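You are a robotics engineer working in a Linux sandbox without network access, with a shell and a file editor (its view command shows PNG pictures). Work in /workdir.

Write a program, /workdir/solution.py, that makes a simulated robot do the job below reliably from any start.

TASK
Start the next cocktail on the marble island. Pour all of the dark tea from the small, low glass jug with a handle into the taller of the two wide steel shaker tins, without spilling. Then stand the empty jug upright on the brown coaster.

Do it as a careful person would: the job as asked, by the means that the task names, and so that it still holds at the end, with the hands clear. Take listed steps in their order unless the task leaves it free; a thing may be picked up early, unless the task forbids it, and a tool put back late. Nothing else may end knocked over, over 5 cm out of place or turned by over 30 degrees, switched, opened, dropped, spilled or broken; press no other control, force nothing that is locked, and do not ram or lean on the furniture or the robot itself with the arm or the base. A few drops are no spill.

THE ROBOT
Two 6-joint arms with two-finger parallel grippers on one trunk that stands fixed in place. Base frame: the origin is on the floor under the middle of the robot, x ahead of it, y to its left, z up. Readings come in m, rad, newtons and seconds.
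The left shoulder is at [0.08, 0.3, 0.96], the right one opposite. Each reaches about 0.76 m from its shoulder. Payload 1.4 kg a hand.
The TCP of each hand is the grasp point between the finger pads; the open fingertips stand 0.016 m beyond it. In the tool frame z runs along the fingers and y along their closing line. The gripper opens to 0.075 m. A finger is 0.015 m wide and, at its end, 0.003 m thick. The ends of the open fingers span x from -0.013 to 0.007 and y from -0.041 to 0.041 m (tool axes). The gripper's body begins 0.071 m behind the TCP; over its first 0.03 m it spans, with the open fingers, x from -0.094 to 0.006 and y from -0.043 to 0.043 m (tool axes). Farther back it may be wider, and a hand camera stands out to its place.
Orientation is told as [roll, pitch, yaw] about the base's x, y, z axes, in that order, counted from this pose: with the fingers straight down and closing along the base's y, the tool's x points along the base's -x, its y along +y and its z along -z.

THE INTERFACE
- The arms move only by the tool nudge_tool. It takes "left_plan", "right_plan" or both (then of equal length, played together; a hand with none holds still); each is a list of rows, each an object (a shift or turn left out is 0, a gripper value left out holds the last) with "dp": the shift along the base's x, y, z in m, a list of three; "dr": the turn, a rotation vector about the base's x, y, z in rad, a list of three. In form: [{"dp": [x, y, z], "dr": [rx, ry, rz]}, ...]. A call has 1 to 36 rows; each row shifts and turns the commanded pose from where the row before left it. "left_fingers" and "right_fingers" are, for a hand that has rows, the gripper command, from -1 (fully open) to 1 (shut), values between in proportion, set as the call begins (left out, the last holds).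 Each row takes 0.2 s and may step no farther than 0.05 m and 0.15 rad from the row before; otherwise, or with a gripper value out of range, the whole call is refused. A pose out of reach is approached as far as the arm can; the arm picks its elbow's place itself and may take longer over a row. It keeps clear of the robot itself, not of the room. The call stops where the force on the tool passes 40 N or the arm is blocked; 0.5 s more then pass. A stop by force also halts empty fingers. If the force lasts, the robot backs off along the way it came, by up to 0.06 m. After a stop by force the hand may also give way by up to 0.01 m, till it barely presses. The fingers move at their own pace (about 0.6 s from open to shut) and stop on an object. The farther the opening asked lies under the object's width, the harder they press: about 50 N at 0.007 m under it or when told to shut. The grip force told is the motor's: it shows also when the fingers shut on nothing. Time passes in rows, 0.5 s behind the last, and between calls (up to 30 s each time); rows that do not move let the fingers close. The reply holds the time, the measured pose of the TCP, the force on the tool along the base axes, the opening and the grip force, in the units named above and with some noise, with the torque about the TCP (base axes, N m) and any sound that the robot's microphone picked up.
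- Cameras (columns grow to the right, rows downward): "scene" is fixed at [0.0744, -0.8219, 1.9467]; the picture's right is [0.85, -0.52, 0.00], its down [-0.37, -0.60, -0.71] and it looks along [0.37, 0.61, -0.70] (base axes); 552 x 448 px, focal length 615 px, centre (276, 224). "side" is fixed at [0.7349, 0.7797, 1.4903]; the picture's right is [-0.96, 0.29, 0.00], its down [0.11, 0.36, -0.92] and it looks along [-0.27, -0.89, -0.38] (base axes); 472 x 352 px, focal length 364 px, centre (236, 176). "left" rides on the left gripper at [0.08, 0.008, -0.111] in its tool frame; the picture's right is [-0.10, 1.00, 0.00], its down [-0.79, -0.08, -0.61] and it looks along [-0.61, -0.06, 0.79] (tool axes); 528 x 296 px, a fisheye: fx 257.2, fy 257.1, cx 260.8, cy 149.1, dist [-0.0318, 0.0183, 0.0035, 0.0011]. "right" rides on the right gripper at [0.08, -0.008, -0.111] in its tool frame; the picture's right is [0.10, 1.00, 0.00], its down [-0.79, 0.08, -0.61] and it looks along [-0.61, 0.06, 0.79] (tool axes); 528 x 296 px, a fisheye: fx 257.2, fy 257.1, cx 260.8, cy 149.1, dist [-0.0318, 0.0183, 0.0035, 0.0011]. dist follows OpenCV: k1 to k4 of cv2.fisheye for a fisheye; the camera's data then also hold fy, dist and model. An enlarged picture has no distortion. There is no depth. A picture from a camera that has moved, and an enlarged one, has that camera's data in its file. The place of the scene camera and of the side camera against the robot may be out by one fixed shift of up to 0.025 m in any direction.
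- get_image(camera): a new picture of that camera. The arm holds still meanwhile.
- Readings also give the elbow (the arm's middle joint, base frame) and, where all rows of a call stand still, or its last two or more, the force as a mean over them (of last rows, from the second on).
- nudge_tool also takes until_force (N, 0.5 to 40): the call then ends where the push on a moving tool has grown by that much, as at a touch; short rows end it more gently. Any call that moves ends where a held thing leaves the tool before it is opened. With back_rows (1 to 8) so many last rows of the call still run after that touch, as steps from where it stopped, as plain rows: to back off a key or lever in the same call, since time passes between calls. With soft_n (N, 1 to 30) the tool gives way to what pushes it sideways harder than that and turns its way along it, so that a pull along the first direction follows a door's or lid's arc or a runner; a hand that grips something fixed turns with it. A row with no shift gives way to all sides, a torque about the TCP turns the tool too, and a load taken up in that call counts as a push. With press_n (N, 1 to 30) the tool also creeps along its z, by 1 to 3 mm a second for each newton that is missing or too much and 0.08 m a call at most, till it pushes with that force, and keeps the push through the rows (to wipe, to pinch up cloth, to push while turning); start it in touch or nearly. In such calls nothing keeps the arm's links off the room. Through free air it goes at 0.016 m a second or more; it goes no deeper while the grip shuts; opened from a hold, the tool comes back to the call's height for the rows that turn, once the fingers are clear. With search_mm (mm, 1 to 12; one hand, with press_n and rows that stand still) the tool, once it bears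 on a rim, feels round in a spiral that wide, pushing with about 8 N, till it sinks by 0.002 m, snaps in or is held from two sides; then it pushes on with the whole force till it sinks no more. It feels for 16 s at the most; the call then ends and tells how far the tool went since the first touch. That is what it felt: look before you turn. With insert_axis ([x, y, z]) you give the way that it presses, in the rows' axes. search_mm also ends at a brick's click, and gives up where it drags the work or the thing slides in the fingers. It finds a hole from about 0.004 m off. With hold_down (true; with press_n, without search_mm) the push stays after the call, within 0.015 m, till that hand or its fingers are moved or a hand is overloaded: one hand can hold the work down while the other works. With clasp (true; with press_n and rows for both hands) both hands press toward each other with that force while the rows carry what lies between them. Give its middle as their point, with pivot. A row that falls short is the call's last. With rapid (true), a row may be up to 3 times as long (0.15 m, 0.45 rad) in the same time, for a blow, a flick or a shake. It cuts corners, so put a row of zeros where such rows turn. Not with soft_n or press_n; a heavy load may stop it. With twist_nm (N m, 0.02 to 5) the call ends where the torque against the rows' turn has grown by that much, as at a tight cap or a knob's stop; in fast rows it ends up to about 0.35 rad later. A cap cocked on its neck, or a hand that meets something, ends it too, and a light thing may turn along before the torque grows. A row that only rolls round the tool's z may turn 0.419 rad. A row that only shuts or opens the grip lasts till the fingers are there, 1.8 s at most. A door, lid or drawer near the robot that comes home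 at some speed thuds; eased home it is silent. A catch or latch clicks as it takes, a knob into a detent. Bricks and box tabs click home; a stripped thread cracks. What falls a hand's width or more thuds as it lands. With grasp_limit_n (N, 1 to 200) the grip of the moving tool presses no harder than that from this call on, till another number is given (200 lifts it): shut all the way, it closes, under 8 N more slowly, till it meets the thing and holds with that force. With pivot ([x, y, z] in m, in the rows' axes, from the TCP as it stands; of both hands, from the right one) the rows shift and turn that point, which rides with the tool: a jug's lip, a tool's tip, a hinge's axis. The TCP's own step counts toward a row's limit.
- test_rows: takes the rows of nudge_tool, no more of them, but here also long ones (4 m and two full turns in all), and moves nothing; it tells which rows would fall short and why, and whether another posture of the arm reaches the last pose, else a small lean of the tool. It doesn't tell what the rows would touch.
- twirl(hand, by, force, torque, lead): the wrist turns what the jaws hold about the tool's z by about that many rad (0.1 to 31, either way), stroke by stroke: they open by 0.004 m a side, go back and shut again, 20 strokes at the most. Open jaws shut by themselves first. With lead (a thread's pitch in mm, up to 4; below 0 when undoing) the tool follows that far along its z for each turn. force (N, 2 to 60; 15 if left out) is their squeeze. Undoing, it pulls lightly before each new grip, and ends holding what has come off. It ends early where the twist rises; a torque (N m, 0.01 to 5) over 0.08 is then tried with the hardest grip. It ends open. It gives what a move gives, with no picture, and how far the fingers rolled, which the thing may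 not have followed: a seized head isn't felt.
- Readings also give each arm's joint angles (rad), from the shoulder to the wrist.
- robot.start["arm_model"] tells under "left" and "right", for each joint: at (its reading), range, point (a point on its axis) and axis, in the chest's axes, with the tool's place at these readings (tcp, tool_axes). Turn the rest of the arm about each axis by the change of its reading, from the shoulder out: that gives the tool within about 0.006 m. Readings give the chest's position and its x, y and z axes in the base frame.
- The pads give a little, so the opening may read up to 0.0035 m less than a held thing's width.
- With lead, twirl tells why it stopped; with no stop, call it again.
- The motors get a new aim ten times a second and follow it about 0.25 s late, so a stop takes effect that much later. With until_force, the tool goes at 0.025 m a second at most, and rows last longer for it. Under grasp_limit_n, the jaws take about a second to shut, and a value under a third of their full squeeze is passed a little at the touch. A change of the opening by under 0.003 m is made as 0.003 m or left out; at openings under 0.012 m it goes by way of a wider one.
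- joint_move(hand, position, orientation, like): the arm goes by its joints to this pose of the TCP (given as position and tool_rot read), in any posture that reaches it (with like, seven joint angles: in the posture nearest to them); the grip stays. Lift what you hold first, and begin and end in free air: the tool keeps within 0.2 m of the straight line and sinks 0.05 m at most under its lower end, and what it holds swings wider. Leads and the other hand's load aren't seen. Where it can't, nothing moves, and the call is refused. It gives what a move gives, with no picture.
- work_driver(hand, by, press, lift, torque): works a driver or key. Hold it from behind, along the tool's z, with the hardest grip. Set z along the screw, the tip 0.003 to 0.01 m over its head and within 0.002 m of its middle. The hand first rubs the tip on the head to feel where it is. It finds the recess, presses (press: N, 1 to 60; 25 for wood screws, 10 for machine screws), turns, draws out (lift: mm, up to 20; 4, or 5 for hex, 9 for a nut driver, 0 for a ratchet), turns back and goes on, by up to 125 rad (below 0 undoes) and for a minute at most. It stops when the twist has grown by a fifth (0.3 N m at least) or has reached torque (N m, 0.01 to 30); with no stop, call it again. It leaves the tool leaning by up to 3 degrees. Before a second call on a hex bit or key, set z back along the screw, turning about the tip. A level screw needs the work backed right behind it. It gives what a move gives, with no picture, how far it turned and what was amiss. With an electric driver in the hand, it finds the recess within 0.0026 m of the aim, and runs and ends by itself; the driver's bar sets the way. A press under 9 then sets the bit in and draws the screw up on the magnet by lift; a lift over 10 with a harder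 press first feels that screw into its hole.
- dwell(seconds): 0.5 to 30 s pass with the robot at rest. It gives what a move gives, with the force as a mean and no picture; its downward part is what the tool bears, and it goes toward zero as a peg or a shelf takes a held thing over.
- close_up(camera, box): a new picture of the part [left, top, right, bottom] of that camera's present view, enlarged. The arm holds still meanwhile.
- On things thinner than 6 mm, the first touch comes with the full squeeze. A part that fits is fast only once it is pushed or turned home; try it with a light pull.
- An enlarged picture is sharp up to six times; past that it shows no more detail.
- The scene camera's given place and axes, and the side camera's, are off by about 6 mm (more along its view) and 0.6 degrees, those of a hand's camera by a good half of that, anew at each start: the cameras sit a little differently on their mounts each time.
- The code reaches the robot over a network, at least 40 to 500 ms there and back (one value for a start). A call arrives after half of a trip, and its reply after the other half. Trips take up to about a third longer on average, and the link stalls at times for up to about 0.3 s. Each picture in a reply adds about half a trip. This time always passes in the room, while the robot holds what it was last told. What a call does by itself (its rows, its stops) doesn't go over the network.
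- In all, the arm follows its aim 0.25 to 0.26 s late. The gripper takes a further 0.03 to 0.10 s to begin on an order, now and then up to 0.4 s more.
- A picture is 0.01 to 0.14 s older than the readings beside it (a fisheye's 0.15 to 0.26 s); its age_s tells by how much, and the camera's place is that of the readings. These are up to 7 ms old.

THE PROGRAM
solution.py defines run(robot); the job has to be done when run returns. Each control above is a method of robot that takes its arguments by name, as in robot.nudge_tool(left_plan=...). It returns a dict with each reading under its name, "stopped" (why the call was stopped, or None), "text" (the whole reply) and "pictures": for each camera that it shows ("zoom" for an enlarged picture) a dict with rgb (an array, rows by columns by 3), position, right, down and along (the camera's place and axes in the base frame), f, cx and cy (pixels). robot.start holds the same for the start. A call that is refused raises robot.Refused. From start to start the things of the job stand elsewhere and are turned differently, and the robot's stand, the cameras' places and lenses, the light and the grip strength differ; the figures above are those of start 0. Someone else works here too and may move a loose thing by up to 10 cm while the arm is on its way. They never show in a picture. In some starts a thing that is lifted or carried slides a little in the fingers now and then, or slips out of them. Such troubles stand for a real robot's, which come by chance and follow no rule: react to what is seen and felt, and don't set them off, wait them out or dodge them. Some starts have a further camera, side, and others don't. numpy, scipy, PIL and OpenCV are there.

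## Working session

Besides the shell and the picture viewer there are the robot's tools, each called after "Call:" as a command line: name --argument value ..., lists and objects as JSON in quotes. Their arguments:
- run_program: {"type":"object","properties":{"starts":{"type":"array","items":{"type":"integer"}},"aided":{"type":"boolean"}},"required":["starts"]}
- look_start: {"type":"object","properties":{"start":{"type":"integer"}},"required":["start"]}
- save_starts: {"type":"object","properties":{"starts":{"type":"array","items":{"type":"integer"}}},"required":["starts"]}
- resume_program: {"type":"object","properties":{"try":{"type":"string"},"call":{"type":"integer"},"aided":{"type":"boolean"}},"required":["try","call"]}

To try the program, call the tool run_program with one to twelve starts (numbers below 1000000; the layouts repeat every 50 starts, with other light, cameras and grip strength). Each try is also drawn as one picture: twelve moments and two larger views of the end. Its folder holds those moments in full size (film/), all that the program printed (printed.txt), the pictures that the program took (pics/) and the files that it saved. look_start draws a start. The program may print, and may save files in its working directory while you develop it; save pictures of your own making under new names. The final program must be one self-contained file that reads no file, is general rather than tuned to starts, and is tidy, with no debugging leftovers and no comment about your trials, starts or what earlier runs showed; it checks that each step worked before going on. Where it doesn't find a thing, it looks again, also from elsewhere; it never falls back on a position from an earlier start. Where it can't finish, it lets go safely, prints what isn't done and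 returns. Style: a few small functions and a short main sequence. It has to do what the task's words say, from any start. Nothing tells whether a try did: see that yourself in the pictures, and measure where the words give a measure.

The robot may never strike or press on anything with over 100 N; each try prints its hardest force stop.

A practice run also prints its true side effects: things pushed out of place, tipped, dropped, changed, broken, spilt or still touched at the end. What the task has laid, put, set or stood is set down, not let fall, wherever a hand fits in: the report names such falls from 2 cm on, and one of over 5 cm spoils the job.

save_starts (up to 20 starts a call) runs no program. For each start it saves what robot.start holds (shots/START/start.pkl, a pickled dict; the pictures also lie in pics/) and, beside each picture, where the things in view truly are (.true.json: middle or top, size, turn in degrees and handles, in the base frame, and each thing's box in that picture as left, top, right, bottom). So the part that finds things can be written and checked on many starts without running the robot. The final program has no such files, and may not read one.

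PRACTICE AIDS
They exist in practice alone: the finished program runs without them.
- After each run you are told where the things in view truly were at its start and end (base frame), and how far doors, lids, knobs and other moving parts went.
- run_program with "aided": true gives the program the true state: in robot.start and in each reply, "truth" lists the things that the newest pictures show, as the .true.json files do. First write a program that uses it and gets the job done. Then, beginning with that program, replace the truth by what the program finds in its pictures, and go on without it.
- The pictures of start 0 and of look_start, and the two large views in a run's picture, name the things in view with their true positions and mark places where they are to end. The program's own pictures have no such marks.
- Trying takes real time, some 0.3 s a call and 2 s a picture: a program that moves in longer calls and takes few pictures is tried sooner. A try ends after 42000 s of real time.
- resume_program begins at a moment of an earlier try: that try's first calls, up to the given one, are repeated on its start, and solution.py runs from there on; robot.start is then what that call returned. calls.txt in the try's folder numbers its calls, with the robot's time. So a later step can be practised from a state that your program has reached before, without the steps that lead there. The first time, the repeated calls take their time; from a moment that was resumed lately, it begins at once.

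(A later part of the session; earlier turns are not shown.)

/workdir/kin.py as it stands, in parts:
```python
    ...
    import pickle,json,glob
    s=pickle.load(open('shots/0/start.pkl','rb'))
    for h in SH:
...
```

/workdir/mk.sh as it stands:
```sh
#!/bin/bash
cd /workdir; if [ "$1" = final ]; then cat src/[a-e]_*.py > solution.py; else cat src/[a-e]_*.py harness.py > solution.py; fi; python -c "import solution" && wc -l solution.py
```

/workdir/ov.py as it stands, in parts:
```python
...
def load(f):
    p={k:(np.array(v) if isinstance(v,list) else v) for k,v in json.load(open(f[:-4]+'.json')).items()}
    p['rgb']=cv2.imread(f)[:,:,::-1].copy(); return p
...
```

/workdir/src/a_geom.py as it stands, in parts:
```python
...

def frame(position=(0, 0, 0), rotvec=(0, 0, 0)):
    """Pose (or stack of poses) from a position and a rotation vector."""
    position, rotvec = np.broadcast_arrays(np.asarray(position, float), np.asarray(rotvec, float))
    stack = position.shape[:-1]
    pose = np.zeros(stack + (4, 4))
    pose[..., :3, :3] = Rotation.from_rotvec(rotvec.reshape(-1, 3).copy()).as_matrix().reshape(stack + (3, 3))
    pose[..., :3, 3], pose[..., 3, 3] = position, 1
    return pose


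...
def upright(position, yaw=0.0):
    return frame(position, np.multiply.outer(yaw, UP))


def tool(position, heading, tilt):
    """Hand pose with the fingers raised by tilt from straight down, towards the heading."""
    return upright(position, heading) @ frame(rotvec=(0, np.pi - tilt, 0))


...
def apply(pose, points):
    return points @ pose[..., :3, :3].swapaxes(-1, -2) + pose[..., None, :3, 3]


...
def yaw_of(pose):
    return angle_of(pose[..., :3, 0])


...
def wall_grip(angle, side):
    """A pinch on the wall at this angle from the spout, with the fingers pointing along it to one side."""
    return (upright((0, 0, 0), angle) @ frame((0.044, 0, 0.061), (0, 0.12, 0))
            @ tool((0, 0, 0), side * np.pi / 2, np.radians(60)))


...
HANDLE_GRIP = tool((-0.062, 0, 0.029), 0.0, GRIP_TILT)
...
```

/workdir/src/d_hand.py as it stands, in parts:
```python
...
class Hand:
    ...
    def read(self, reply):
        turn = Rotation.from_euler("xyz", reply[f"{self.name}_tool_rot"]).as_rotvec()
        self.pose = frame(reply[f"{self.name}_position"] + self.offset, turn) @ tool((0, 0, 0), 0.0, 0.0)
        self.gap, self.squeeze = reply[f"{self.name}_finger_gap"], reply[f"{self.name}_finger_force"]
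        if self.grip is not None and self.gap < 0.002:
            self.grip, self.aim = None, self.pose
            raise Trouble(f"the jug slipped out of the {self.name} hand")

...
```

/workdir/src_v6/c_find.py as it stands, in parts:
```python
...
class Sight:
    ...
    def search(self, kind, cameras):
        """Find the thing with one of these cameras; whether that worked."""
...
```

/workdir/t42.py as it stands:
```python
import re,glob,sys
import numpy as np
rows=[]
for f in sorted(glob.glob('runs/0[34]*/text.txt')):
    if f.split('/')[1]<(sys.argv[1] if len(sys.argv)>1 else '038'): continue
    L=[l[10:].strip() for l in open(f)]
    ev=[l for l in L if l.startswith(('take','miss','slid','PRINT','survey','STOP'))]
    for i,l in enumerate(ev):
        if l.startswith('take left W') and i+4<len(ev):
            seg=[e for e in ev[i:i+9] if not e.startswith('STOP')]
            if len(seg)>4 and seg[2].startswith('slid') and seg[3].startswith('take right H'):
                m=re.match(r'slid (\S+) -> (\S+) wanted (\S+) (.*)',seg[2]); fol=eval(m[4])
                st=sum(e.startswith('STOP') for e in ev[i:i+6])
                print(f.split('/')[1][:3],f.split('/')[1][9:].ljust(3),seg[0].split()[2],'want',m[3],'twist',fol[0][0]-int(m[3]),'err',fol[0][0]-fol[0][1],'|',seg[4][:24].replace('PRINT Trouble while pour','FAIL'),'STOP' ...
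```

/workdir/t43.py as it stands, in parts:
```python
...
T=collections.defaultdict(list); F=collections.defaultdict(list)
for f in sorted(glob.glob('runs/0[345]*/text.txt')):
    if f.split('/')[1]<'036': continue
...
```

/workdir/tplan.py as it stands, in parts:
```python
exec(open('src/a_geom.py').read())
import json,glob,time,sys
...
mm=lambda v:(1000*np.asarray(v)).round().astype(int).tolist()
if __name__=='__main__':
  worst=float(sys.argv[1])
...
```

Call:
run_program --starts '[76,77,28,61,80,81,82,83,84,85]' --aided true

```text
start 76: the program ran to its end; ended at 376 s after 196 calls; force stops 0; side effects: none; picture: runs/045_start76/film.png
truly, at the start (base frame, m): small glass jug middle [0.614, 0.028, 0.948], turned -1.0 degrees; large shaker tin middle [0.585, -0.128, 1.003], turned 133.0 degrees; coaster middle [0.533, 0.152, 0.918], turned 92.0 degrees; vodka bottle middle [0.68, 0.293, 1.067], turned 82.0 degrees; tall cocktail glass middle [0.65, -0.473, 0.994], turned 90.0 degrees; tall cocktail glass middle [0.646, -0.572, 0.994], turned 90.0 degrees; ice cube middle [0.661, -0.573, 1.057], turned -94.0 degrees; long bar spoon middle [0.807, 0.123, 0.921], turned -175.0 degrees; wooden cork stopper middle [0.68, 0.293, 1.219], turned 82.0 degrees; steel jigger middle [0.814, 0.172, 0.976], turned 90.0 degrees; black napkin middle [0.778, 0.076, 0.917], its own corners [[0.871, 0.01, 0.916], [0.872, 0.016, 0.917], [0.864, 0.014, 0.918], [0.864, 0.016, 0.919]], 26% lying open
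truly, at the end (base frame, m): small glass jug middle [0.524, 0.147, 0.954], turned 42.0 degrees; large shaker tin middle [0.585, -0.128, 1.003], turned 133.0 degrees; coaster middle [0.533, 0.151, 0.918], turned 92.0 degrees; vodka bottle middle [0.68, 0.293, 1.067], turned 82.0 degrees; tall cocktail glass middle [0.65, -0.473, 0.994], turned 90.0 degrees
truly, parts that move: island barware drawer slides from 0 (shut) to 400 (open) mm: 0 at the start, 0 to 0 on the way, 0 at the end
Trouble while pouring the tea into the tall tin: the fingers did not get to the jug.

start 77: the program ran to its end; ended at 447 s after 235 calls; force stops 0; side effects: none; picture: runs/045_start77/film.png
truly, at the start (base frame, m): small glass jug middle [0.608, 0.056, 0.948], turned 90.0 degrees; large shaker tin middle [0.605, -0.117, 1.003], turned -149.0 degrees; coaster middle [0.535, 0.242, 0.918], turned -76.0 degrees; tall cocktail glass middle [0.65, -0.423, 0.994], turned 90.0 degrees; ice cube middle [0.635, -0.417, 1.054], turned 71.0 degrees; vodka bottle middle [0.68, 0.343, 1.067], turned 82.0 degrees; ice cube middle [0.665, -0.414, 1.055], turned -56.0 degrees; tall cocktail glass middle [0.646, -0.522, 0.994], turned 90.0 degrees; ice cube middle [0.636, -0.515, 1.055], turned 70.0 degrees; long bar spoon middle [0.807, 0.173, 0.921], turned -175.0 degrees; black napkin middle [0.778, 0.126, 0.917], its own corners [[0.871, 0.06, 0.916], [0.872, 0.066, 0.917], [0.864, 0.064, 0.918], [0.864, 0.066, 0.919]], 26% lying open; steel jigger middle [0.814, 0.222, 0.976], turned 90.0 degrees; lime wedge middle [0.808, -0.441, 0.95], turned -130.0 degrees; wooden cork stopper middle [0.68, 0.343, 1.219], turned 82.0 degrees
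truly, at the end (base frame, m): small glass jug middle [0.523, 0.242, 0.954], turned -8.0 degrees; large shaker tin middle [0.605, -0.117, 1.003], turned -149.0 degrees; coaster middle [0.535, 0.242, 0.918], turned -76.0 degrees; ice cube middle [0.635, -0.417, 1.054], turned 71.0 degrees; tall cocktail glass middle [0.65, -0.423, 0.994], turned 90.0 degrees; ice cube middle [0.665, -0.414, 1.055], turned -56.0 degrees; vodka bottle middle [0.68, 0.343, 1.067], turned 82.0 degrees; ice cube middle [0.636, -0.515, 1.055], turned 70.0 degrees
truly, parts that move: island barware drawer slides from 0 (shut) to 400 (open) mm: 0 at the start, 0 to 0 on the way, 0 at the end
Trouble while pouring the tea into the tall tin: the jug slipped out of the left hand.

start 28: the program ran to its end; ended at 340 s after 188 calls; force stops 0; side effects: none; picture: runs/045_start28/film.png
truly, at the start (base frame, m): small glass jug middle [0.551, 0.066, 0.948], turned 4.0 degrees; large shaker tin middle [0.605, -0.07, 1.003], turned -30.0 degrees; coaster middle [0.522, 0.281, 0.918], turned 52.0 degrees; tall cocktail glass middle [0.65, -0.423, 0.994], turned 90.0 degrees; ice cube middle [0.635, -0.417, 1.054], turned 71.0 degrees; vodka bottle middle [0.68, 0.343, 1.067], turned 82.0 degrees; ice cube middle [0.665, -0.414, 1.055], turned -56.0 degrees; tall cocktail glass middle [0.646, -0.522, 0.994], turned 90.0 degrees; long bar spoon middle [0.807, 0.173, 0.921], turned -175.0 degrees; black napkin middle [0.778, 0.126, 0.917], its own corners [[0.871, 0.06, 0.916], [0.872, 0.066, 0.917], [0.864, 0.064, 0.918], [0.864, 0.066, 0.919]], 26% lying open; steel jigger middle [0.814, 0.222, 0.976], turned 90.0 degrees; lime wedge middle [0.808, -0.441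, 0.95], turned -130.0 degrees; wooden cork stopper middle [0.68, 0.343, 1.219], turned 82.0 degrees
truly, at the end (base frame, m): small glass jug middle [0.515, 0.274, 0.954], turned -1.0 degrees; large shaker tin middle [0.605, -0.07, 1.003], turned -30.0 degrees; coaster middle [0.522, 0.281, 0.918], turned 52.0 degrees; ice cube middle [0.635, -0.417, 1.054], turned 71.0 degrees; tall cocktail glass middle [0.65, -0.423, 0.994], turned 90.0 degrees; ice cube middle [0.665, -0.414, 1.055], turned -56.0 degrees; vodka bottle middle [0.68, 0.343, 1.067], turned 82.0 degrees
truly, parts that move: island barware drawer slides from 0 (shut) to 400 (open) mm: 0 at the start, 0 to 0 on the way, 0 at the end

start 61: the program ran to its end; ended at 319 s after 153 calls; force stops 0; side effects: none; picture: runs/045_start61/film.png
truly, at the start (base frame, m): small glass jug middle [0.608, -0.012, 0.948], turned -47.0 degrees; large shaker tin middle [0.635, -0.185, 1.003], turned 137.0 degrees; coaster middle [0.542, 0.133, 0.918], turned -86.0 degrees; vodka bottle middle [0.68, 0.293, 1.067], turned 82.0 degrees; tall cocktail glass middle [0.65, -0.473, 0.994], turned 90.0 degrees; ice cube middle [0.635, -0.467, 1.054], turned 71.0 degrees; ice cube middle [0.665, -0.464, 1.055], turned -56.0 degrees; tall cocktail glass middle [0.646, -0.572, 0.994], turned 90.0 degrees; ice cube middle [0.636, -0.565, 1.055], turned 70.0 degrees; ice cube middle [0.661, -0.573, 1.057], turned -94.0 degrees; long bar spoon middle [0.807, 0.123, 0.921], turned -175.0 degrees; wooden cork stopper middle [0.68, 0.293, 1.219], turned 82.0 degrees; steel jigger middle [0.814, 0.172, 0.976], turned 90.0 degrees; black napkin middle [0.778, 0.076, 0.917], its own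 corners [[0.871, 0.01, 0.916], [0.872, 0.016, 0.917], [0.864, 0.014, 0.918], [0.864, 0.016, 0.919]], 26% lying open
truly, at the end (base frame, m): small glass jug middle [0.529, 0.125, 0.954], turned 41.0 degrees; large shaker tin middle [0.635, -0.185, 1.003], turned 137.0 degrees; coaster middle [0.542, 0.133, 0.918], turned -86.0 degrees; ice cube middle [0.635, -0.467, 1.054], turned 71.0 degrees; vodka bottle middle [0.68, 0.293, 1.067], turned 82.0 degrees; tall cocktail glass middle [0.65, -0.473, 0.994], turned 90.0 degrees; ice cube middle [0.665, -0.464, 1.055], turned -56.0 degrees
truly, parts that move: island barware drawer slides from 0 (shut) to 400 (open) mm: 0 at the start, 0 to 0 on the way, 0 at the end

start 80: the program ran to its end; ended at 394 s after 213 calls; force stops 0; side effects: none; picture: runs/045_start80/film.png
truly, at the start (base frame, m): small glass jug middle [0.603, 0.017, 0.948], turned 176.0 degrees; large shaker tin middle [0.64, -0.104, 1.003], turned -174.0 degrees; coaster middle [0.528, 0.246, 0.918], turned 117.0 degrees; vodka bottle middle [0.68, 0.293, 1.067], turned 82.0 degrees; tall cocktail glass middle [0.65, -0.473, 0.994], turned 90.0 degrees; ice cube middle [0.635, -0.467, 1.054], turned 71.0 degrees; ice cube middle [0.665, -0.464, 1.055], turned -56.0 degrees; tall cocktail glass middle [0.646, -0.572, 0.994], turned 90.0 degrees; long bar spoon middle [0.807, 0.123, 0.921], turned -175.0 degrees; wooden cork stopper middle [0.68, 0.293, 1.219], turned 82.0 degrees; steel jigger middle [0.814, 0.172, 0.976], turned 90.0 degrees; black napkin middle [0.778, 0.076, 0.917], its own corners [[0.871, 0.01, 0.916], [0.872, 0.016, 0.917], [0.864, 0.014, 0.918], [0.864, 0.016, 0.919]], 26%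 lying open
truly, at the end (base frame, m): small glass jug middle [0.519, 0.249, 0.954], turned -7.0 degrees; large shaker tin middle [0.64, -0.104, 1.003], turned -174.0 degrees; coaster middle [0.528, 0.246, 0.918], turned 117.0 degrees; ice cube middle [0.635, -0.467, 1.054], turned 71.0 degrees; vodka bottle middle [0.68, 0.293, 1.067], turned 82.0 degrees; tall cocktail glass middle [0.65, -0.473, 0.994], turned 90.0 degrees; ice cube middle [0.665, -0.464, 1.055], turned -56.0 degrees
truly, parts that move: island barware drawer slides from 0 (shut) to 400 (open) mm: 0 at the start, 0 to 0 on the way, 0 at the end

start 81: the program ran to its end; ended at 234 s after 113 calls; force stops 0; side effects: none; picture: runs/045_start81/film.png
truly, at the start (base frame, m): small glass jug middle [0.563, -0.005, 0.948], turned 49.0 degrees; large shaker tin middle [0.635, -0.222, 1.003], turned -11.0 degrees; coaster middle [0.547, 0.205, 0.918], turned 5.0 degrees; vodka bottle middle [0.68, 0.293, 1.067], turned 82.0 degrees; tall cocktail glass middle [0.65, -0.473, 0.994], turned 90.0 degrees; ice cube middle [0.635, -0.467, 1.054], turned 71.0 degrees; ice cube middle [0.665, -0.464, 1.055], turned -56.0 degrees; tall cocktail glass middle [0.646, -0.572, 0.994], turned 90.0 degrees; long bar spoon middle [0.807, 0.123, 0.921], turned -175.0 degrees; wooden cork stopper middle [0.68, 0.293, 1.219], turned 82.0 degrees; steel jigger middle [0.814, 0.172, 0.976], turned 90.0 degrees; black napkin middle [0.778, 0.076, 0.917], its own corners [[0.871, 0.01, 0.916], [0.872, 0.016, 0.917], [0.864, 0.014, 0.918], [0.864, 0.016, 0.919]], 26% lying open
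truly, at the end (base frame, m): small glass jug middle [0.538, 0.196, 0.954], turned 51.0 degrees; large shaker tin middle [0.635, -0.222, 1.003], turned -11.0 degrees; coaster middle [0.547, 0.205, 0.918], turned 5.0 degrees; ice cube middle [0.635, -0.467, 1.054], turned 71.0 degrees; vodka bottle middle [0.68, 0.293, 1.067], turned 82.0 degrees; tall cocktail glass middle [0.65, -0.473, 0.994], turned 90.0 degrees; ice cube middle [0.665, -0.464, 1.055], turned -56.0 degrees
truly, parts that move: island barware drawer slides from 0 (shut) to 400 (open) mm: 0 at the start, 0 to 0 on the way, 0 at the end

start 82: the program ran to its end; ended at 339 s after 192 calls; force stops 0; side effects: none; picture: runs/045_start82/film.png
truly, at the start (base frame, m): small glass jug middle [0.589, 0.077, 0.948], turned -79.0 degrees; large shaker tin middle [0.641, -0.069, 1.003], turned 160.0 degrees; coaster middle [0.548, 0.291, 0.918], turned 16.0 degrees; tall cocktail glass middle [0.65, -0.423, 0.994], turned 90.0 degrees; ice cube middle [0.635, -0.417, 1.054], turned 71.0 degrees; vodka bottle middle [0.68, 0.343, 1.067], turned 82.0 degrees; ice cube middle [0.665, -0.414, 1.055], turned -56.0 degrees; tall cocktail glass middle [0.646, -0.522, 0.994], turned 90.0 degrees; ice cube middle [0.636, -0.515, 1.055], turned 70.0 degrees; ice cube middle [0.661, -0.523, 1.057], turned -94.0 degrees; long bar spoon middle [0.807, 0.173, 0.921], turned -175.0 degrees; black napkin middle [0.778, 0.126, 0.917], its own corners [[0.871, 0.06, 0.916], [0.872, 0.066, 0.917], [0.864, 0.064, 0.918], [0.864, 0.066, 0.919]], 26% lying open; steel jigger middle [0.814, 0.222, 0.976], turned 90.0 degrees; wooden cork stopper middle [0.68, 0.343, 1.219], turned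 82.0 degrees; lime wedge middle [0.808, -0.441, 0.95], turned -130.0 degrees
truly, at the end (base frame, m): small glass jug middle [0.534, 0.287, 0.954], turned -3.0 degrees; large shaker tin middle [0.641, -0.069, 1.003], turned 160.0 degrees; coaster middle [0.548, 0.291, 0.918], turned 16.0 degrees; ice cube middle [0.635, -0.417, 1.054], turned 71.0 degrees; tall cocktail glass middle [0.65, -0.423, 0.994], turned 90.0 degrees; ice cube middle [0.665, -0.414, 1.055], turned -56.0 degrees; vodka bottle middle [0.68, 0.343, 1.067], turned 82.0 degrees; ice cube middle [0.636, -0.515, 1.055], turned 70.0 degrees
truly, parts that move: island barware drawer slides from 0 (shut) to 400 (open) mm: 0 at the start, 0 to 0 on the way, 0 at the end

start 83: the program ran to its end; ended at 314 s after 192 calls; force stops 0; side effects: none; picture: runs/045_start83/film.png
truly, at the start (base frame, m): small glass jug middle [0.611, 0.026, 0.948], turned -46.0 degrees; large shaker tin middle [0.694, -0.144, 1.003], turned -17.0 degrees; coaster middle [0.583, 0.262, 0.918], turned -168.0 degrees; vodka bottle middle [0.73, 0.293, 1.067], turned 82.0 degrees; tall cocktail glass middle [0.7, -0.473, 0.994], turned 90.0 degrees; ice cube middle [0.685, -0.467, 1.054], turned 71.0 degrees; ice cube middle [0.715, -0.464, 1.055], turned -56.0 degrees; tall cocktail glass middle [0.696, -0.572, 0.994], turned 90.0 degrees; ice cube middle [0.686, -0.565, 1.055], turned 70.0 degrees
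truly, at the end (base frame, m): small glass jug middle [0.573, 0.266, 0.954], turned -3.0 degrees; large shaker tin middle [0.694, -0.144, 1.003], turned -17.0 degrees; coaster middle [0.583, 0.262, 0.918], turned -168.0 degrees
truly, parts that move: island barware drawer slides from 0 (shut) to 400 (open) mm: 0 at the start, 0 to 0 on the way, 0 at the end

start 84: the program ran to its end; ended at 365 s after 197 calls; force stops 0; side effects: none; picture: runs/045_start84/film.png
truly, at the start (base frame, m): small glass jug middle [0.603, -0.014, 0.948], turned 1.0 degrees; large shaker tin middle [0.622, -0.282, 1.003], turned 25.0 degrees; coaster middle [0.552, 0.205, 0.918], turned 3.0 degrees; vodka bottle middle [0.68, 0.243, 1.067], turned 82.0 degrees; tall cocktail glass middle [0.65, -0.523, 0.994], turned 90.0 degrees; ice cube middle [0.635, -0.517, 1.054], turned 71.0 degrees; ice cube middle [0.665, -0.514, 1.055], turned -56.0 degrees; tall cocktail glass middle [0.646, -0.622, 0.994], turned 90.0 degrees; island barware drawer middle [0.748, -0.075, 0.763], slid to 0.0 (shut 0.0, open 0.4); wooden cork stopper middle [0.68, 0.243, 1.219], turned 82.0 degrees; long bar spoon middle [0.807, 0.073, 0.921], turned -175.0 degrees
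truly, at the end (base frame, m): small glass jug middle [0.547, 0.211, 0.954], turned -11.0 degrees; large shaker tin middle [0.622, -0.282, 1.003], turned 25.0 degrees; coaster middle [0.552, 0.205, 0.918], turned 3.0 degrees; vodka bottle middle [0.68, 0.243, 1.067], turned 82.0 degrees; ice cube middle [0.635, -0.517, 1.054], turned 71.0 degrees
truly, parts that move: island barware drawer slides from 0 (shut) to 400 (open) mm: 0 at the start, 0 to 0 on the way, 0 at the end
Trouble while pouring the tea into the tall tin: the jug stands badly for this grip.

start 85: the program ran to its end; ended at 307 s after 166 calls; force stops 0; side effects: none; picture: runs/045_start85/film.png
truly, at the start (base frame, m): small glass jug middle [0.569, 0.052, 0.948], turned 3.0 degrees; large shaker tin middle [0.604, -0.165, 1.003], turned -6.0 degrees; coaster middle [0.537, 0.257, 0.918], turned -170.0 degrees; tall cocktail glass middle [0.65, -0.423, 0.994], turned 90.0 degrees; ice cube middle [0.635, -0.417, 1.054], turned 71.0 degrees; vodka bottle middle [0.68, 0.343, 1.067], turned 82.0 degrees; ice cube middle [0.665, -0.414, 1.055], turned -56.0 degrees; tall cocktail glass middle [0.646, -0.522, 0.994], turned 90.0 degrees; long bar spoon middle [0.807, 0.173, 0.921], turned -175.0 degrees; black napkin middle [0.778, 0.126, 0.917], its own corners [[0.871, 0.06, 0.916], [0.872, 0.066, 0.917], [0.864, 0.064, 0.918], [0.864, 0.066, 0.919]], 26% lying open; steel jigger middle [0.814, 0.222, 0.976], turned 90.0 degrees; wooden cork stopper middle [0.68, 0.343, 1.219], turned 82.0 degrees; lime wedge middle [0.808, -0.441, 0.95], turned -130.0 degrees
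truly, at the end (base frame, m): small glass jug middle [0.535, 0.26, 0.954], turned -4.0 degrees; large shaker tin middle [0.604, -0.165, 1.003], turned -6.0 degrees; coaster middle [0.537, 0.257, 0.918], turned -170.0 degrees; ice cube middle [0.635, -0.417, 1.054], turned 71.0 degrees; tall cocktail glass middle [0.65, -0.423, 0.994], turned 90.0 degrees; ice cube middle [0.665, -0.414, 1.055], turned -56.0 degrees; vodka bottle middle [0.68, 0.343, 1.067], turned 82.0 degrees
truly, parts that move: island barware drawer slides from 0 (shut) to 400 (open) mm: 0 at the start, 0 to 0 on the way, 0 at the end
```

```bash
cd /workdir; python t42.py 045 | sed 's/, /,/g'; python brief.py '045_*' | sed -E 's/\| s[0-9]+\[[^]]*\] //g; s/\| two [0-9]+ //g; s/\| g-?[0-9]+t-?\.[0-9]+ //g; s/off \[[^]]*\]//g; s/\| down \[[^]]*\]//g' | cut -c1-1300 | head -6; grep -h 'two' runs/045_start{28,61}/text.txt; grep -H final runs/045*/text.txt | cut -c14-
```

```text
045 28  W40 want 39 twist 22 err -5 | miss [0,0,-3] 6 50 STOP
045 61  W40 want 12 twist 12 err -1 | miss [-2,2,-3] 7 53 
045 76  W40 want 24 twist -12 err 4 | FAIL 
045 76  W32 want 34 twist -15 err 2 | miss [2,1,-7] 7 53 
045 77  W40 want 52 twist -2 err -1 | miss [-1,-1,-5] 7 50 STOP
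045 77  W40 want 53 twist 1 err -2 | miss [1,-3,2] 6 50 
045 80  W40 want 52 twist -3 err 0 | miss [2,-1,2] 6 58 
045 81  W40 want 54 twist -6 err 5 | miss [4,-1,3] 6 57 
045 82  W40 want 21 twist 15 err -1 | miss [1,1,2] 6 57 
045 83  W40 want 14 twist 9 err -4 | miss [1,1,0] 5 57 
045 84  W40 want 47 twist 1 err -3 | miss [1,3,2] 7 56 
045 85  W40 want 2 twist -4 err -2 | miss [1,2,-2] 6 59 
== 045_start28
#4 left jug s25 q0.14  g[10,-11,38] t[11,-25,38] y-9 | take right H 38  | miss [2,3,2] 6 50 | slid 5.0 -> 39.0 wanted 43 [(5,5),(41,39)] | take left W40 109  | #17 left jug s8 q0.19  g[4,7,-8] t[2,-5,-8] y-0 | miss [0,-3,2] 4 50 | #18 left jug s13 q0.2  g[15,-5,-1] t[-4,-9,-1] y-5 | slid 66.0 -> 45.0 wanted 39 [(61,66),(42,45)] | take right H 30  | miss [0,0,-3] 6 50 | STOP left  ['row 8: joint 4 at its end (1 is at the shoulder); short by 0.004 m and 0.0 rad)'] [0.19,0.39,0. | lifted [0.419,0.13,1.154] 15 | land  | put off by [-3,-2,-10] | take left H 64  | miss [2,-4,1] 6 50  | put off by [-3,0,-3] | final [3,-7,6]
== 045_start61
#3 scene jug s20 q0.18  g[-4,2,5] t[-2,-4,5] y12 | take left H 49  | miss [3,-1,1] 6 54 | slid -48.0 -> 9.0 wanted 12 [(-46,-48),(12,9)] | take left W40 59  | #15 left jug s13 q0.27  g[-4,-5,9] t[0,-8,9] y5 | miss [0,-3,4] 6 53 | slid 25.0 -> 12.0 wanted 12 [(24,25),(12,12)] | take right H 98  | #22 right jug s8 q0.15  g[15,-3,-3] t[15,-2,-6] y-0 | miss [-2,2,-3] 7 53 | lifted [0.426,0.093,1.16] 26 | #24 scene tall tin s20 q0.21  g[2,-2,-2] t[-1,-4,-2] yNone | #27 scene tall tin s20 q0.18  g[38,-7,-23] t[36,-10,-23] yNone | #28 scene tall tin s20 q0.18  g[14,-24,-22] t[35,-9,-22] yNone | #30 side tall tin s20 q0.07 REJECT g[-4,11,0] t[45,-124,0] yNone | #31 side tall tin s20 q0.07 REJECT g[23,-17,-9] t[16,-108,-9] yNone | g4(#33 q0.18 [0,0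,8] [0.0,4.0,-0.0])t.20 | g5(#35 q0.17 [0,0,8] [1.0,5.0,-0.0])t.11 | g4(#37 q0.15 [-1,0,8] [1.0,4.0,-0.0])t.00 | land  | put off by [-4,-3,-6] | final [-5,-1,6]
== 045_start76
take left H 46  | miss [3,1,1] 6 53 | slid 0.0 -> 23.0 wanted 23 [(0,0),(23,23)] | take left W40 99  | miss [0,-2,2] 7 54 | slid 8.0 -> 19.0 wanted 24 [(12,8),(23,19)] | take right H 38  | PRINT Trouble while pouring the tea into the tall tin: the fingers did not get to the jug. | take left W32 99  | miss [-1,-2,2] 7 53 | slid 17.0 -> 33.0 wanted 34 [(19,17),(34,33)] | take right H 26  | miss [2,1,-7] 7 53 | g14(#34 q0.14 [-9,0,-2] [-1.0,14.0,-1.0])t.12 | lifted [0.464,-0.029,1.16] 23 | g16(#37 q0.13 [-10,0,0] [-1.0,16.0,0.0])t.12 | #38 scene tall tin s20 q0.21  g[8,-9,-10] t[12,14,-10] yNone | g13(#40 q0.15 [-12,0,-1] [-1.0,13.0,0.0])t.09 | g13(#42 q0.15 [-13,0,0] [-2.0,13.0,0.0])t.09 | g14(#44 q0.15 [-14,0,1] [-1.0,14.0,1.0])t.06 | g15(#46 q0.15 [-14,1,1] [-1.0,15.0,1.0])t-.02 | #47 right tall tin s8 q0.19  g[-4,-3,-1] t[1,20,-1] yNone | g15(#48 q0.13 [-12,-1,0] [-1.0,15.0,1.0])t-.00 | land | #50 right coaster s13 q0.34  g[4,28,8] t[8,48,8] yNone | g14(#51 q0.14 [-15,-1,1] [-1.0,14.0,1.0])t.00  | put off by [-4,-1,-22] | final [-2,3,6]
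 84   159   two 264 gaps 6 4 50 50
 85   160   two 279 gaps 6 4 50 50
 86   162   two 282 gaps 6 4 50 50
 85   181   two 272 gaps 6 4 53 53
 86   182   two 284 gaps 6 4 53 52
 87   184   two 288 gaps 6 4 53 54
t28/text.txt:188   340 final [3, -7, 6]
t61/text.txt:153   319 final [-5, -1, 6]
t76/text.txt:196   376 final [-2, 3, 6]
t77/text.txt:235   447 final [-2, -1, 6]
t80/text.txt:213   394 final [1, 2, 6]
t81/text.txt:113   233 final [-3, -1, 6]
t82/text.txt:192   339 final [-4, -5, 6]
t83/text.txt:192   314 final [0, 3, 6]
t84/text.txt:197   365 final [5, 4, 6]
t85/text.txt:166   307 final [8, 2, 6]
```

```bash
cd /workdir; cat > t44.py <<'E'
exec(open('src/a_geom.py').read())
import re,glob,pickle,sys
from scipy.spatial.transform import Rotation as Ro
def hand_pose(z,side):
    s=1 if side=='left' else -1
    return z
S=pickle.load(open('shots/0/start.pkl','rb'))
def campose(p):
    T=np.eye(4); T[:3,0],T[:3,1],T[:3,2],T[:3,3]=p['right'],p['down'],p['along'],p['position']; return T
out=[]
for f in sorted(glob.glob('runs/0[345]*/text.txt')):
    run=f.split('/')[1]
    if run<'039' or run[:3]=='044': continue
    LOG=pickle.load(open(f.replace('text.txt','log.pkl'),'rb'))
    L=[l[10:].strip() for l in open(f) if 'STOP' not in l]
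    for i,l in enumerate(L):
        if l.startswith('slid') and L[i+1].startswith('take right H'):
            il=int(re.match(r'#(\d+)',L[i-1])[1]); j=i+2
            while L[j].startswith(('#','hidden','shut','MOVED')): 
                if 'right jug s8' in L[j]: ir=int(re.match(r'#(\d+)',L[j])[1])
                j+=1
            if not (L[j].startswith('miss') or 'did not get' in L[j]): continue
            g=next((x for x in L[j:j+8] if ' grip q' in x),'')
            a,b=LOG[il],LOG[ir]
            # tilt of jug as seen, in jug-yaw frame
            def lean(e):
                P=e['fit']; u=upright((0,0,0),yaw_of(P))[:3,:3].T@P[:3,2]; return np.degrees(u[:2]).round().astype(int).tolist()
            m=re.match(r'slid (\S+) -> (\S+) wanted (\S+) (.*)',l); fol=eval(m[4]); W=int(re.search(r'W(\d+)',next(x for x in L[i::-1] if x.startswith('take left')))[1])
            mi=eval(re.search(r'\[.*?\]',L[j])[0]) if L[j].startswith('miss') else None
            out.append((mi[2] if mi else -99,f"{run[:3]}_{run[9:]} eff{W-fol[0][0]+int(m[3])} L{lean(a)} R{lean(b)} {mi} g{(re.findall(r'.[-0-9, ]*]',g) or [''])[0]}".replace(', ',',')))
out.sort(key=lambda x:x[0])
for k in range(0,len(out),2): print(' ;  '.join(o[1].ljust(58) for o in out[k:k+2]))
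E
python t44.py
```

```text
043_76 eff53 L[-3,-1] R[-3,-5] None g                      ;  043_76 eff52 L[-4,-1] R[-4,-4] None g                     
043_76 eff52 L[-3,0] R[-3,-4] None g                       ;  045_76 eff52 L[-5,0] R[0,-5] None g                       
040_50 eff54 L[-8,1] R[-6,-8] [2,-2,-9] g[-2,-1,-8]        ;  043_70 eff46 L[1,0] R[-1,-4] [0,-5,-7] g[5,1,-12]         
043_74 eff49 L[1,2] R[1,0] [2,-2,-7] g[0,-1,-3]            ;  045_76 eff47 L[-4,0] R[-5,-1] [2,1,-7] g[-9,0,-2]         
040_56 eff42 L[-2,-1] R[1,-2] [0,0,-5] g[3,-1,-2]          ;  042_55 eff43 L[3,3] R[-3,-3] [-1,0,-5] g                  
045_77 eff42 L[2,0] R[-5,1] [-1,-1,-5] g                   ;  042_66 eff48 L[-2,-1] R[-6,-2] [1,-1,-4] g[-2,-1,-3]      
041_39 eff39 L[-2,0] R[-2,-1] [0,2,-3] g[1,-1,-6]          ;  042_53 eff44 L[-1,-1] R[-5,1] [0,1,-3] g[5,0,1]           
045_28 eff18 L[-8,5] R[-4,2] [0,0,-3] g[-2,-1,-1]          ;  045_61 eff28 L[-7,4] R[-1,-3] [-2,2,-3] g[-1,0,5]         
039_35 eff34 L[-4,0] R[-2,-2] [-1,-2,-2] g[-1,-3,-3]       ;  045_85 eff44 L[-2,0] R[2,-1] [1,2,-2] g[1,4,-1]           
039_28 eff31 L[-6,5] R[-6,0] [0,0,-1] g[-2,-1,0]           ;  039_30 eff47 L[-1,0] R[-1,0] [0,-2,-1] g[2,0,0]           
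039_34 eff45 L[-1,-3] R[-6,-2] [0,2,-1] g[0,2,2]           ;  040_59 eff39 L[-1,2] R[-5,-1] [0,3,-1] g[-2,5,8]          
040_61 eff33 L[-5,3] R[-1,-3] [0,0,-1] g[2,0,8]            ;  041_57 eff49 L[2,0] R[1,6] [1,0,-1] g                     
042_54 eff53 L[-4,-2] R[-5,-2] [1,0,-1] g[-1,-2,1]         ;  042_63 eff35 L[-6,-1] R[-1,-2] [-2,1,-1] g[3,0,-4]        
043_71 eff52 L[-3,1] R[-4,-3] [2,-1,-1] g[1,-1,-1]         ;  043_79 eff37 L[-6,2] R[-1,-2] [0,0,-1] g[4,0,9]           
039_29 eff46 L[-3,1] R[-3,0] [1,-1,0] g[7,-6,5]            ;  039_31 eff56 L[-3,0] R[-5,-6] [2,2,0] g[3,3,28]           
039_32 eff53 L[-5,0] R[-2,-2] [-1,1,0] g[2,2,5]            ;  039_39 eff44 L[0,1] R[0,0] [1,-2,0] g[0,-1,2]             
040_51 eff46 L[0,2] R[-3,1] [2,-2,0] g[3,-2,0]             ;  040_62 eff43 L[0,-2] R[-2,4] [3,0,0] g[4,4,-1]            
041_29 eff45 L[-4,1] R[-3,1] [1,-2,0] g[6,-5,9]            ;  041_57 eff46 L[3,-1] R[2,6] [2,-1,0] g                    
042_23 eff48 L[-2,-1] R[1,-2] [1,1,0] g                    ;  042_53 eff43 L[-2,-2] R[-4,-1] [1,1,0] g[4,-1,17]         
042_55 eff41 L[2,2] R[-1,-2] [0,-1,0] g[2,0,5]             ;  042_73 eff35 L[-2,3] R[1,0] [-1,-5,0] g[-3,-3,-3]         
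042_75 eff51 L[1,-2] R[0,1] [0,-3,0] g[1,-2,0]             ;  043_77 eff43 L[2,0] R[3,0] [1,-2,0] g[3,-3,16]            
045_83 eff31 L[-7,-1] R[-2,-4] [1,1,0] g[3,1,8]            ;  039_29 eff47 L[-5,1] R[-6,0] [2,-2,1] g[6,-5,21]          
039_33 eff47 L[-2,-3] R[-1,-4] [3,-1,1] g[2,0,6]           ;  039_37 eff34 L[-7,1] R[-5,4] [1,0,1] g[1,0,9]             
040_60 eff46 L[-2,0] R[-2,-7] [3,-1,1] g[0,1,2]            ;  041_31 eff54 L[-3,-2] R[-5,-7] [3,1,1] g[4,3,5]           
041_57 eff45 L[1,1] R[3,6] [3,-1,1] g[3,2,-1]              ;  041_60 eff43 L[0,1] R[0,-6] [3,0,1] g[1,1,2]              
042_23 eff48 L[-3,0] R[1,-1] [2,0,1] g[2,3,12]             ;  042_23 eff49 L[-4,2] R[1,-1] [2,1,1] g[0,4,3]             
042_52 eff40 L[-4,2] R[-5,-5] [-1,-6,1] g[1,-3,2]          ;  042_53 eff43 L[-2,-1] R[-4,1] [1,1,1] g[5,-2,11]          
042_55 eff46 L[2,3] R[-3,-2] [2,0,1] g                     ;  042_64 eff38 L[-1,3] R[0,-3] [2,2,1] g[0,-1,12]           
043_67 eff33 L[-6,-1] R[2,-5] [2,-1,1] g[4,-5,4]           ;  043_68 eff49 L[1,2] R[0,-4] [0,-2,1] g                    
043_69 eff34 L[-6,1] R[-1,-2] [-1,-2,1] g[1,-1,3]          ;  039_31 eff54 L[-2,-2] R[-5,-6] [0,0,2] g[2,3,4]           
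039_36 eff37 L[-4,-2] R[-3,3] [3,3,2] g[3,2,1]             ;  040_58 eff45 L[-1,-1] R[1,-5] [2,-3,2] g[5,0,2]           
040_60 eff46 L[-2,-1] R[0,-7] [2,1,2] g[1,0,15]            ;  040_88 eff46 L[-2,-4] R[-5,-1] [3,1,2] g[6,1,2]           
041_57 eff46 L[1,1] R[1,6] [2,0,2] g[3,2,21]               ;  042_23 eff47 L[-2,0] R[0,-2] [4,0,2] g                    
042_64 eff44 L[1,3] R[-5,-3] [1,0,2] g[3,0,4]              ;  042_72 eff46 L[2,-1] R[-2,3] [2,1,2] g[4,4,1]             
043_23 eff48 L[-5,0] R[1,-2] [2,1,2] g[4,4,0]              ;  043_65 eff45 L[-1,4] R[-6,2] [3,0,2] g[0,-1,3]            
043_68 eff44 L[0,2] R[1,-4] [1,-4,2] g[3,-1,3]             ;  043_70 eff45 L[0,1] R[1,-4] [1,-2,2] g[2,1,0]             
043_78 eff41 L[-6,2] R[-2,-4] [2,0,2] g[5,-1,3]            ;  045_77 eff39 L[1,0] R[-4,1] [1,-3,2] g[4,-3,3]            
045_80 eff43 L[-2,0] R[-5,0] [2,-1,2] g[2,-1,1]            ;  045_82 eff25 L[-7,2] R[-5,-3] [1,1,2] g[2,2,3]            
045_84 eff39 L[-2,-4] R[-5,-2] [1,3,2] g[1,3,3]            ;  040_57 eff44 L[0,-1] R[1,5] [3,0,3] g[6,2,4]              
041_29 eff48 L[-4,0] R[-4,1] [3,-2,3] g[7,-6,7]            ;  041_60 eff47 L[-1,0] R[-1,-6] [4,1,3] g[4,0,10]           
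042_53 eff45 L[-1,-4] R[-4,0] [1,1,3] g[4,-1,16]           ;  042_65 eff49 L[0,3] R[-2,-1] [1,0,3] g[3,0,5]             
045_81 eff46 L[1,0] R[-4,-5] [4,-1,3] g[0,-2,5]           
```

```bash
cd /workdir; cat > solution.py <<'E'
import numpy as np
def run(robot):
    for cam,h in (('side',40),('scene',50)):
        p=robot.start['pictures'].get(cam) or robot.get_image(camera=cam)['pictures'][cam]
        d=np.array([0.5,0.05,1.05])-p['position']; u=p['cx']+p['f']*d@p['right']/(d@p['along']); v=p['cy']+p['f']*d@p['down']/(d@p['along'])
        robot.close_up(camera=cam,box=[int(u-h),int(v-h),int(u+h),int(v+h)])
    robot.get_image(camera='left')
E
```

```text
(no output)
```

Call:
resume_program --try "043_start76" --call 82

```text
start 76: the program ran to its end; ended at 146 s after 5 calls; force stops 0; side effects: tea jug is still touched; picture: runs/046_start76/film.png
truly, at the start (base frame, m): small glass jug middle [0.614, 0.028, 0.948], turned -1.0 degrees; large shaker tin middle [0.585, -0.128, 1.003], turned 133.0 degrees; coaster middle [0.533, 0.152, 0.918], turned 92.0 degrees; vodka bottle middle [0.68, 0.293, 1.067], turned 82.0 degrees; tall cocktail glass middle [0.65, -0.473, 0.994], turned 90.0 degrees; tall cocktail glass middle [0.646, -0.572, 0.994], turned 90.0 degrees; ice cube middle [0.661, -0.573, 1.057], turned -94.0 degrees; long bar spoon middle [0.807, 0.123, 0.921], turned -175.0 degrees; wooden cork stopper middle [0.68, 0.293, 1.219], turned 82.0 degrees; steel jigger middle [0.814, 0.172, 0.976], turned 90.0 degrees; black napkin middle [0.778, 0.076, 0.917], its own corners [[0.871, 0.01, 0.916], [0.872, 0.016, 0.917], [0.864, 0.014, 0.918], [0.864, 0.016, 0.919]], 26% lying open
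truly, at the end (base frame, m): small glass jug middle [0.585, 0.05, 0.95], turned 25.0 degrees; large shaker tin middle [0.585, -0.128, 1.003], turned 133.0 degrees; coaster middle [0.533, 0.152, 0.918], turned 92.0 degrees; long bar spoon middle [0.807, 0.123, 0.921], turned -175.0 degrees; black napkin middle [0.778, 0.076, 0.917], its own corners [[0.871, 0.01, 0.916], [0.872, 0.016, 0.917], [0.864, 0.014, 0.918], [0.864, 0.016, 0.919]], 26% lying open; vodka bottle middle [0.68, 0.293, 1.067], turned 82.0 degrees; wide glass lid middle [0.809, 0.066, 0.935], turned 90.0 degrees; steel jigger middle [0.814, 0.172, 0.976], turned 90.0 degrees; small shaker tin middle [0.796, -0.037, 0.977], turned 90.0 degrees; island barware drawer middle [0.748, -0.025, 0.763], slid to 0.0 (shut 0.0, open 0.4); wooden cork stopper middle [0.68, 0.293, 1.219], turned 82.0 degrees; blackberry middle [0.936, -0.007, 0.933], turned 115.0 degrees; blackberry middle [0.952, 0.011, 0.934], turned 21.0 degrees; berry saucer middle [0.944, -0.038, 0.925], turned 90.0 degrees; sugar syrup cup middle [0.841, -0.194, 0.965], turned 90.0 degrees; raspberry middle [0.937, -0.068, 0.93], turned 28.0 degrees
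truly, parts that move: island barware drawer slides from 0 (shut) to 400 (open) mm: 0 at the start, 0 to 0 on the way, 0 at the end
```

```bash
cd /workdir; ./mk.sh; python - <<'E'
from PIL import Image
import glob
fs=[f for f in sorted(glob.glob('runs/046_start76/pics/*.png')) if 'zoom' in f][-2:]
ims=[Image.open(f).convert('RGB').resize((640,640)).point(lambda v:int(255*(v/255)**0.6)) for f in fs]
M=Image.new('RGB',(1280,640))
for k,i in enumerate(ims): M.paste(i,(640*k,0))
M.save('v/m.png')
E
```

```text
1272 solution.py
```

View /workdir/v/m.png

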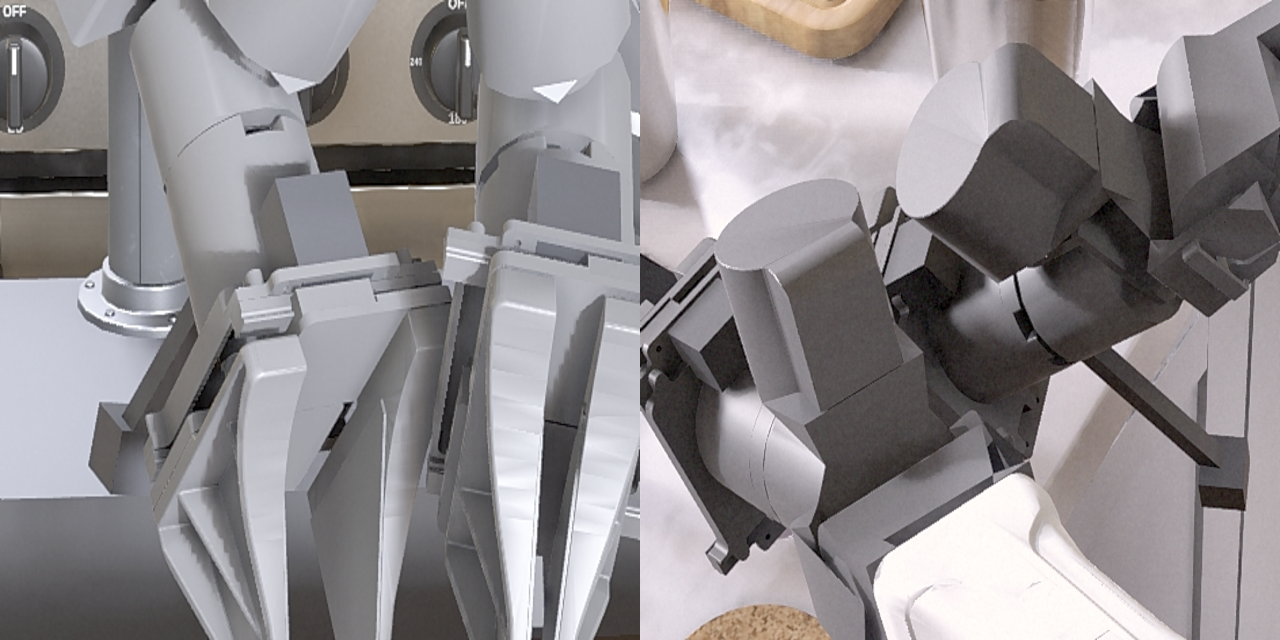

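```bash
cd /workdir; export OMP_NUM_THREADS=1; cat > t45.py <<'E'
exec(open('src/a_geom.py').read())
import re,glob,pickle,sys,json
def campose(p):
    T=np.eye(4); T[:3,0],T[:3,1],T[:3,2],T[:3,3]=p['right'],p['down'],p['along'],p['position']; return T
def box(x,y,z,n=9):
    g=np.stack(np.meshgrid(np.linspace(*x,n),np.linspace(*y,n),np.linspace(*z,4)),-1).reshape(-1,3); return g
BODY=box((-0.094,0.006),(-0.043,0.043),(-0.101,-0.071),17)
def dist(L,R):
    p=apply(np.linalg.inv(L)@R,BODY)
    d=np.maximum(np.abs(p-[-0.044,0,-0.086])-[0.05,0.043,0.015],0); db=np.linalg.norm(d,axis=1).min()
    r=np.hypot(p[:,0]+0.044,p[:,1])-0.03; h=np.maximum(np.abs(p[:,2]+0.15)-0.05,0); dc=np.where(h>0,np.hypot(np.maximum(r,0),h),r).min()
    return db,dc
if __name__=='__main__':
  out=[]
  for f in sorted(glob.glob('runs/0[345]*/text.txt')):
    run=f.split('/')[1]
    if run<(sys.argv[1] if len(sys.argv)>1 else '039') or run[:3] in('044','046'): continue
    LOG=pickle.load(open(f.replace('text.txt','log.pkl'),'rb'))
    L=[l[10:].strip() for l in open(f) if 'STOP' not in l]
    for i,l in enumerate(L):
        if l.startswith('slid') and L[i+1].startswith('take right H'):
            il=int(re.match(r'#(\d+)',L[i-1])[1]); j=i+2
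            while L[j].startswith(('#','hidden','shut','MOVED')): 
                if 'right jug s8' in L[j]: ir=int(re.match(r'#(\d+)',L[j])[1])
                j+=1
            if not (L[j].startswith('miss') or 'did not get' in L[j]): continue
            a,b=LOG[il],LOG[ir]
            # left hand: camera position known, orientation from the zoom axes is turned -> use line to the TCP
            cam=np.array(a['z']['position']); guess=a['guess']
            mi=eval(re.search(r'\[.*?\]',L[j])[0]) if L[j].startswith('miss') else None
            cj=apply(np.linalg.inv(a['fit']),cam)[0]; cr=apply(np.linalg.inv(b['fit']),np.array(b['z']['position']))[0]
            out.append((mi[2] if mi else -99,f"{run[:3]}_{run[9:]} Lcam{(cj*1000).round().astype(int).tolist()} Rcam{(cr*1000).round().astype(int).tolist()} {mi}".replace(', ',',')))
  out.sort(key=lambda x:x[0])
  out=out[:16]+[o for o in out[16:] if o[1][4:6] in('31','32','54','71','81','60')]
  for k in range(0,len(out),2): print(' ;  '.join(o[1].ljust(58) for o in out[k:k+2]))
  for a in (32,40,45,50,55):
    for tilt,roll in ((60,0.12),(60,0.2),(52,0.12),(68,0.12)):
      g=upright((0,0,0),np.radians(a))@frame((0.044,0,0.061),(0,roll,0))@tool((0,0,0),-np.pi/2,np.radians(tilt))
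      print(a,tilt,roll,(1000*np.array(dist(g,HANDLE_GRIP))).round(),end=' | ')
    print((apply(wall_grip(np.radians(a),-1),np.array([0.08,0.008,-0.111]))*1000).round())
E
python t45.py
```

```text
043_76 Lcam[-77,120,46] Rcam[-224,-2,54] None              ;  043_76 Lcam[-72,123,46] Rcam[-224,-1,61] None             
043_76 Lcam[-76,120,48] Rcam[-228,-5,59] None              ;  045_76 Lcam[-74,120,49] Rcam[-231,-3,48] None             
040_50 Lcam[-75,119,60] Rcam[-233,-2,67] [2,-2,-9]         ;  043_70 Lcam[-65,130,42] Rcam[-246,-10,51] [0,-5,-7]       
043_74 Lcam[-69,123,46] Rcam[-238,-8,42] [2,-2,-7]         ;  045_76 Lcam[-63,125,47] Rcam[-226,-3,63] [2,1,-7]         
040_56 Lcam[-55,135,48] Rcam[-244,-5,39] [0,0,-5]          ;  042_55 Lcam[-59,138,45] Rcam[-226,-7,55] [-1,0,-5]        
045_77 Lcam[-58,137,43] Rcam[-230,-7,65] [-1,-1,-5]        ;  042_66 Lcam[-69,123,48] Rcam[-225,-5,66] [1,-1,-4]        
041_39 Lcam[-47,141,49] Rcam[-240,-11,50] [0,2,-3]         ;  042_53 Lcam[-60,132,43] Rcam[-230,-12,64] [0,1,-3]        
045_28 Lcam[12,157,60] Rcam[-224,-2,61] [0,0,-3]           ;  045_61 Lcam[-25,152,58] Rcam[-244,-12,55] [-2,2,-3]       
042_54 Lcam[-79,116,45] Rcam[-227,-8,62] [1,0,-1]          ;  043_71 Lcam[-72,124,48] Rcam[-227,-9,59] [2,-1,-1]        
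039_31 Lcam[-74,117,49] Rcam[-224,-9,62] [2,2,0]           ;  039_32 Lcam[-77,117,51] Rcam[-225,-7,51] [-1,1,0]         
040_60 Lcam[-64,129,48] Rcam[-229,-8,55] [3,-1,1]          ;  041_31 Lcam[-82,114,51] Rcam[-223,-5,61] [3,1,1]          
041_60 Lcam[-60,134,51] Rcam[-226,-7,48] [3,0,1]           ;  039_31 Lcam[-73,117,48] Rcam[-226,-8,60] [0,0,2]          
040_60 Lcam[-67,128,47] Rcam[-229,-9,43] [2,1,2]           ;  041_60 Lcam[-68,129,49] Rcam[-230,-10,48] [4,1,3]         
045_81 Lcam[-63,129,42] Rcam[-226,-6,63] [4,-1,3]         
32 60 0.12 [39. 53.] | 32 60 0.2 [45. 60.] | 32 52 0.12 [39. 56.] | 32 68 0.12 [39. 53.] | [[-29. 142.  46.]]
40 60 0.12 [29. 43.] | 40 60 0.2 [35. 50.] | 40 52 0.12 [29. 47.] | 40 68 0.12 [29. 42.] | [[-49. 137.  46.]]
45 60 0.12 [23. 37.] | 45 60 0.2 [29. 44.] | 45 52 0.12 [23. 41.] | 45 68 0.12 [23. 36.] | [[-61. 132.  46.]]
50 60 0.12 [17. 31.] | 50 60 0.2 [23. 38.] | 50 52 0.12 [18. 35.] | 50 68 0.12 [17. 30.] | [[-72. 126.  46.]]
55 60 0.12 [11. 24.] | 55 60 0.2 [16. 31.] | 55 52 0.12 [12. 29.] | 55 68 0.12 [10. 23.] | [[-83. 119.  46.]]
```

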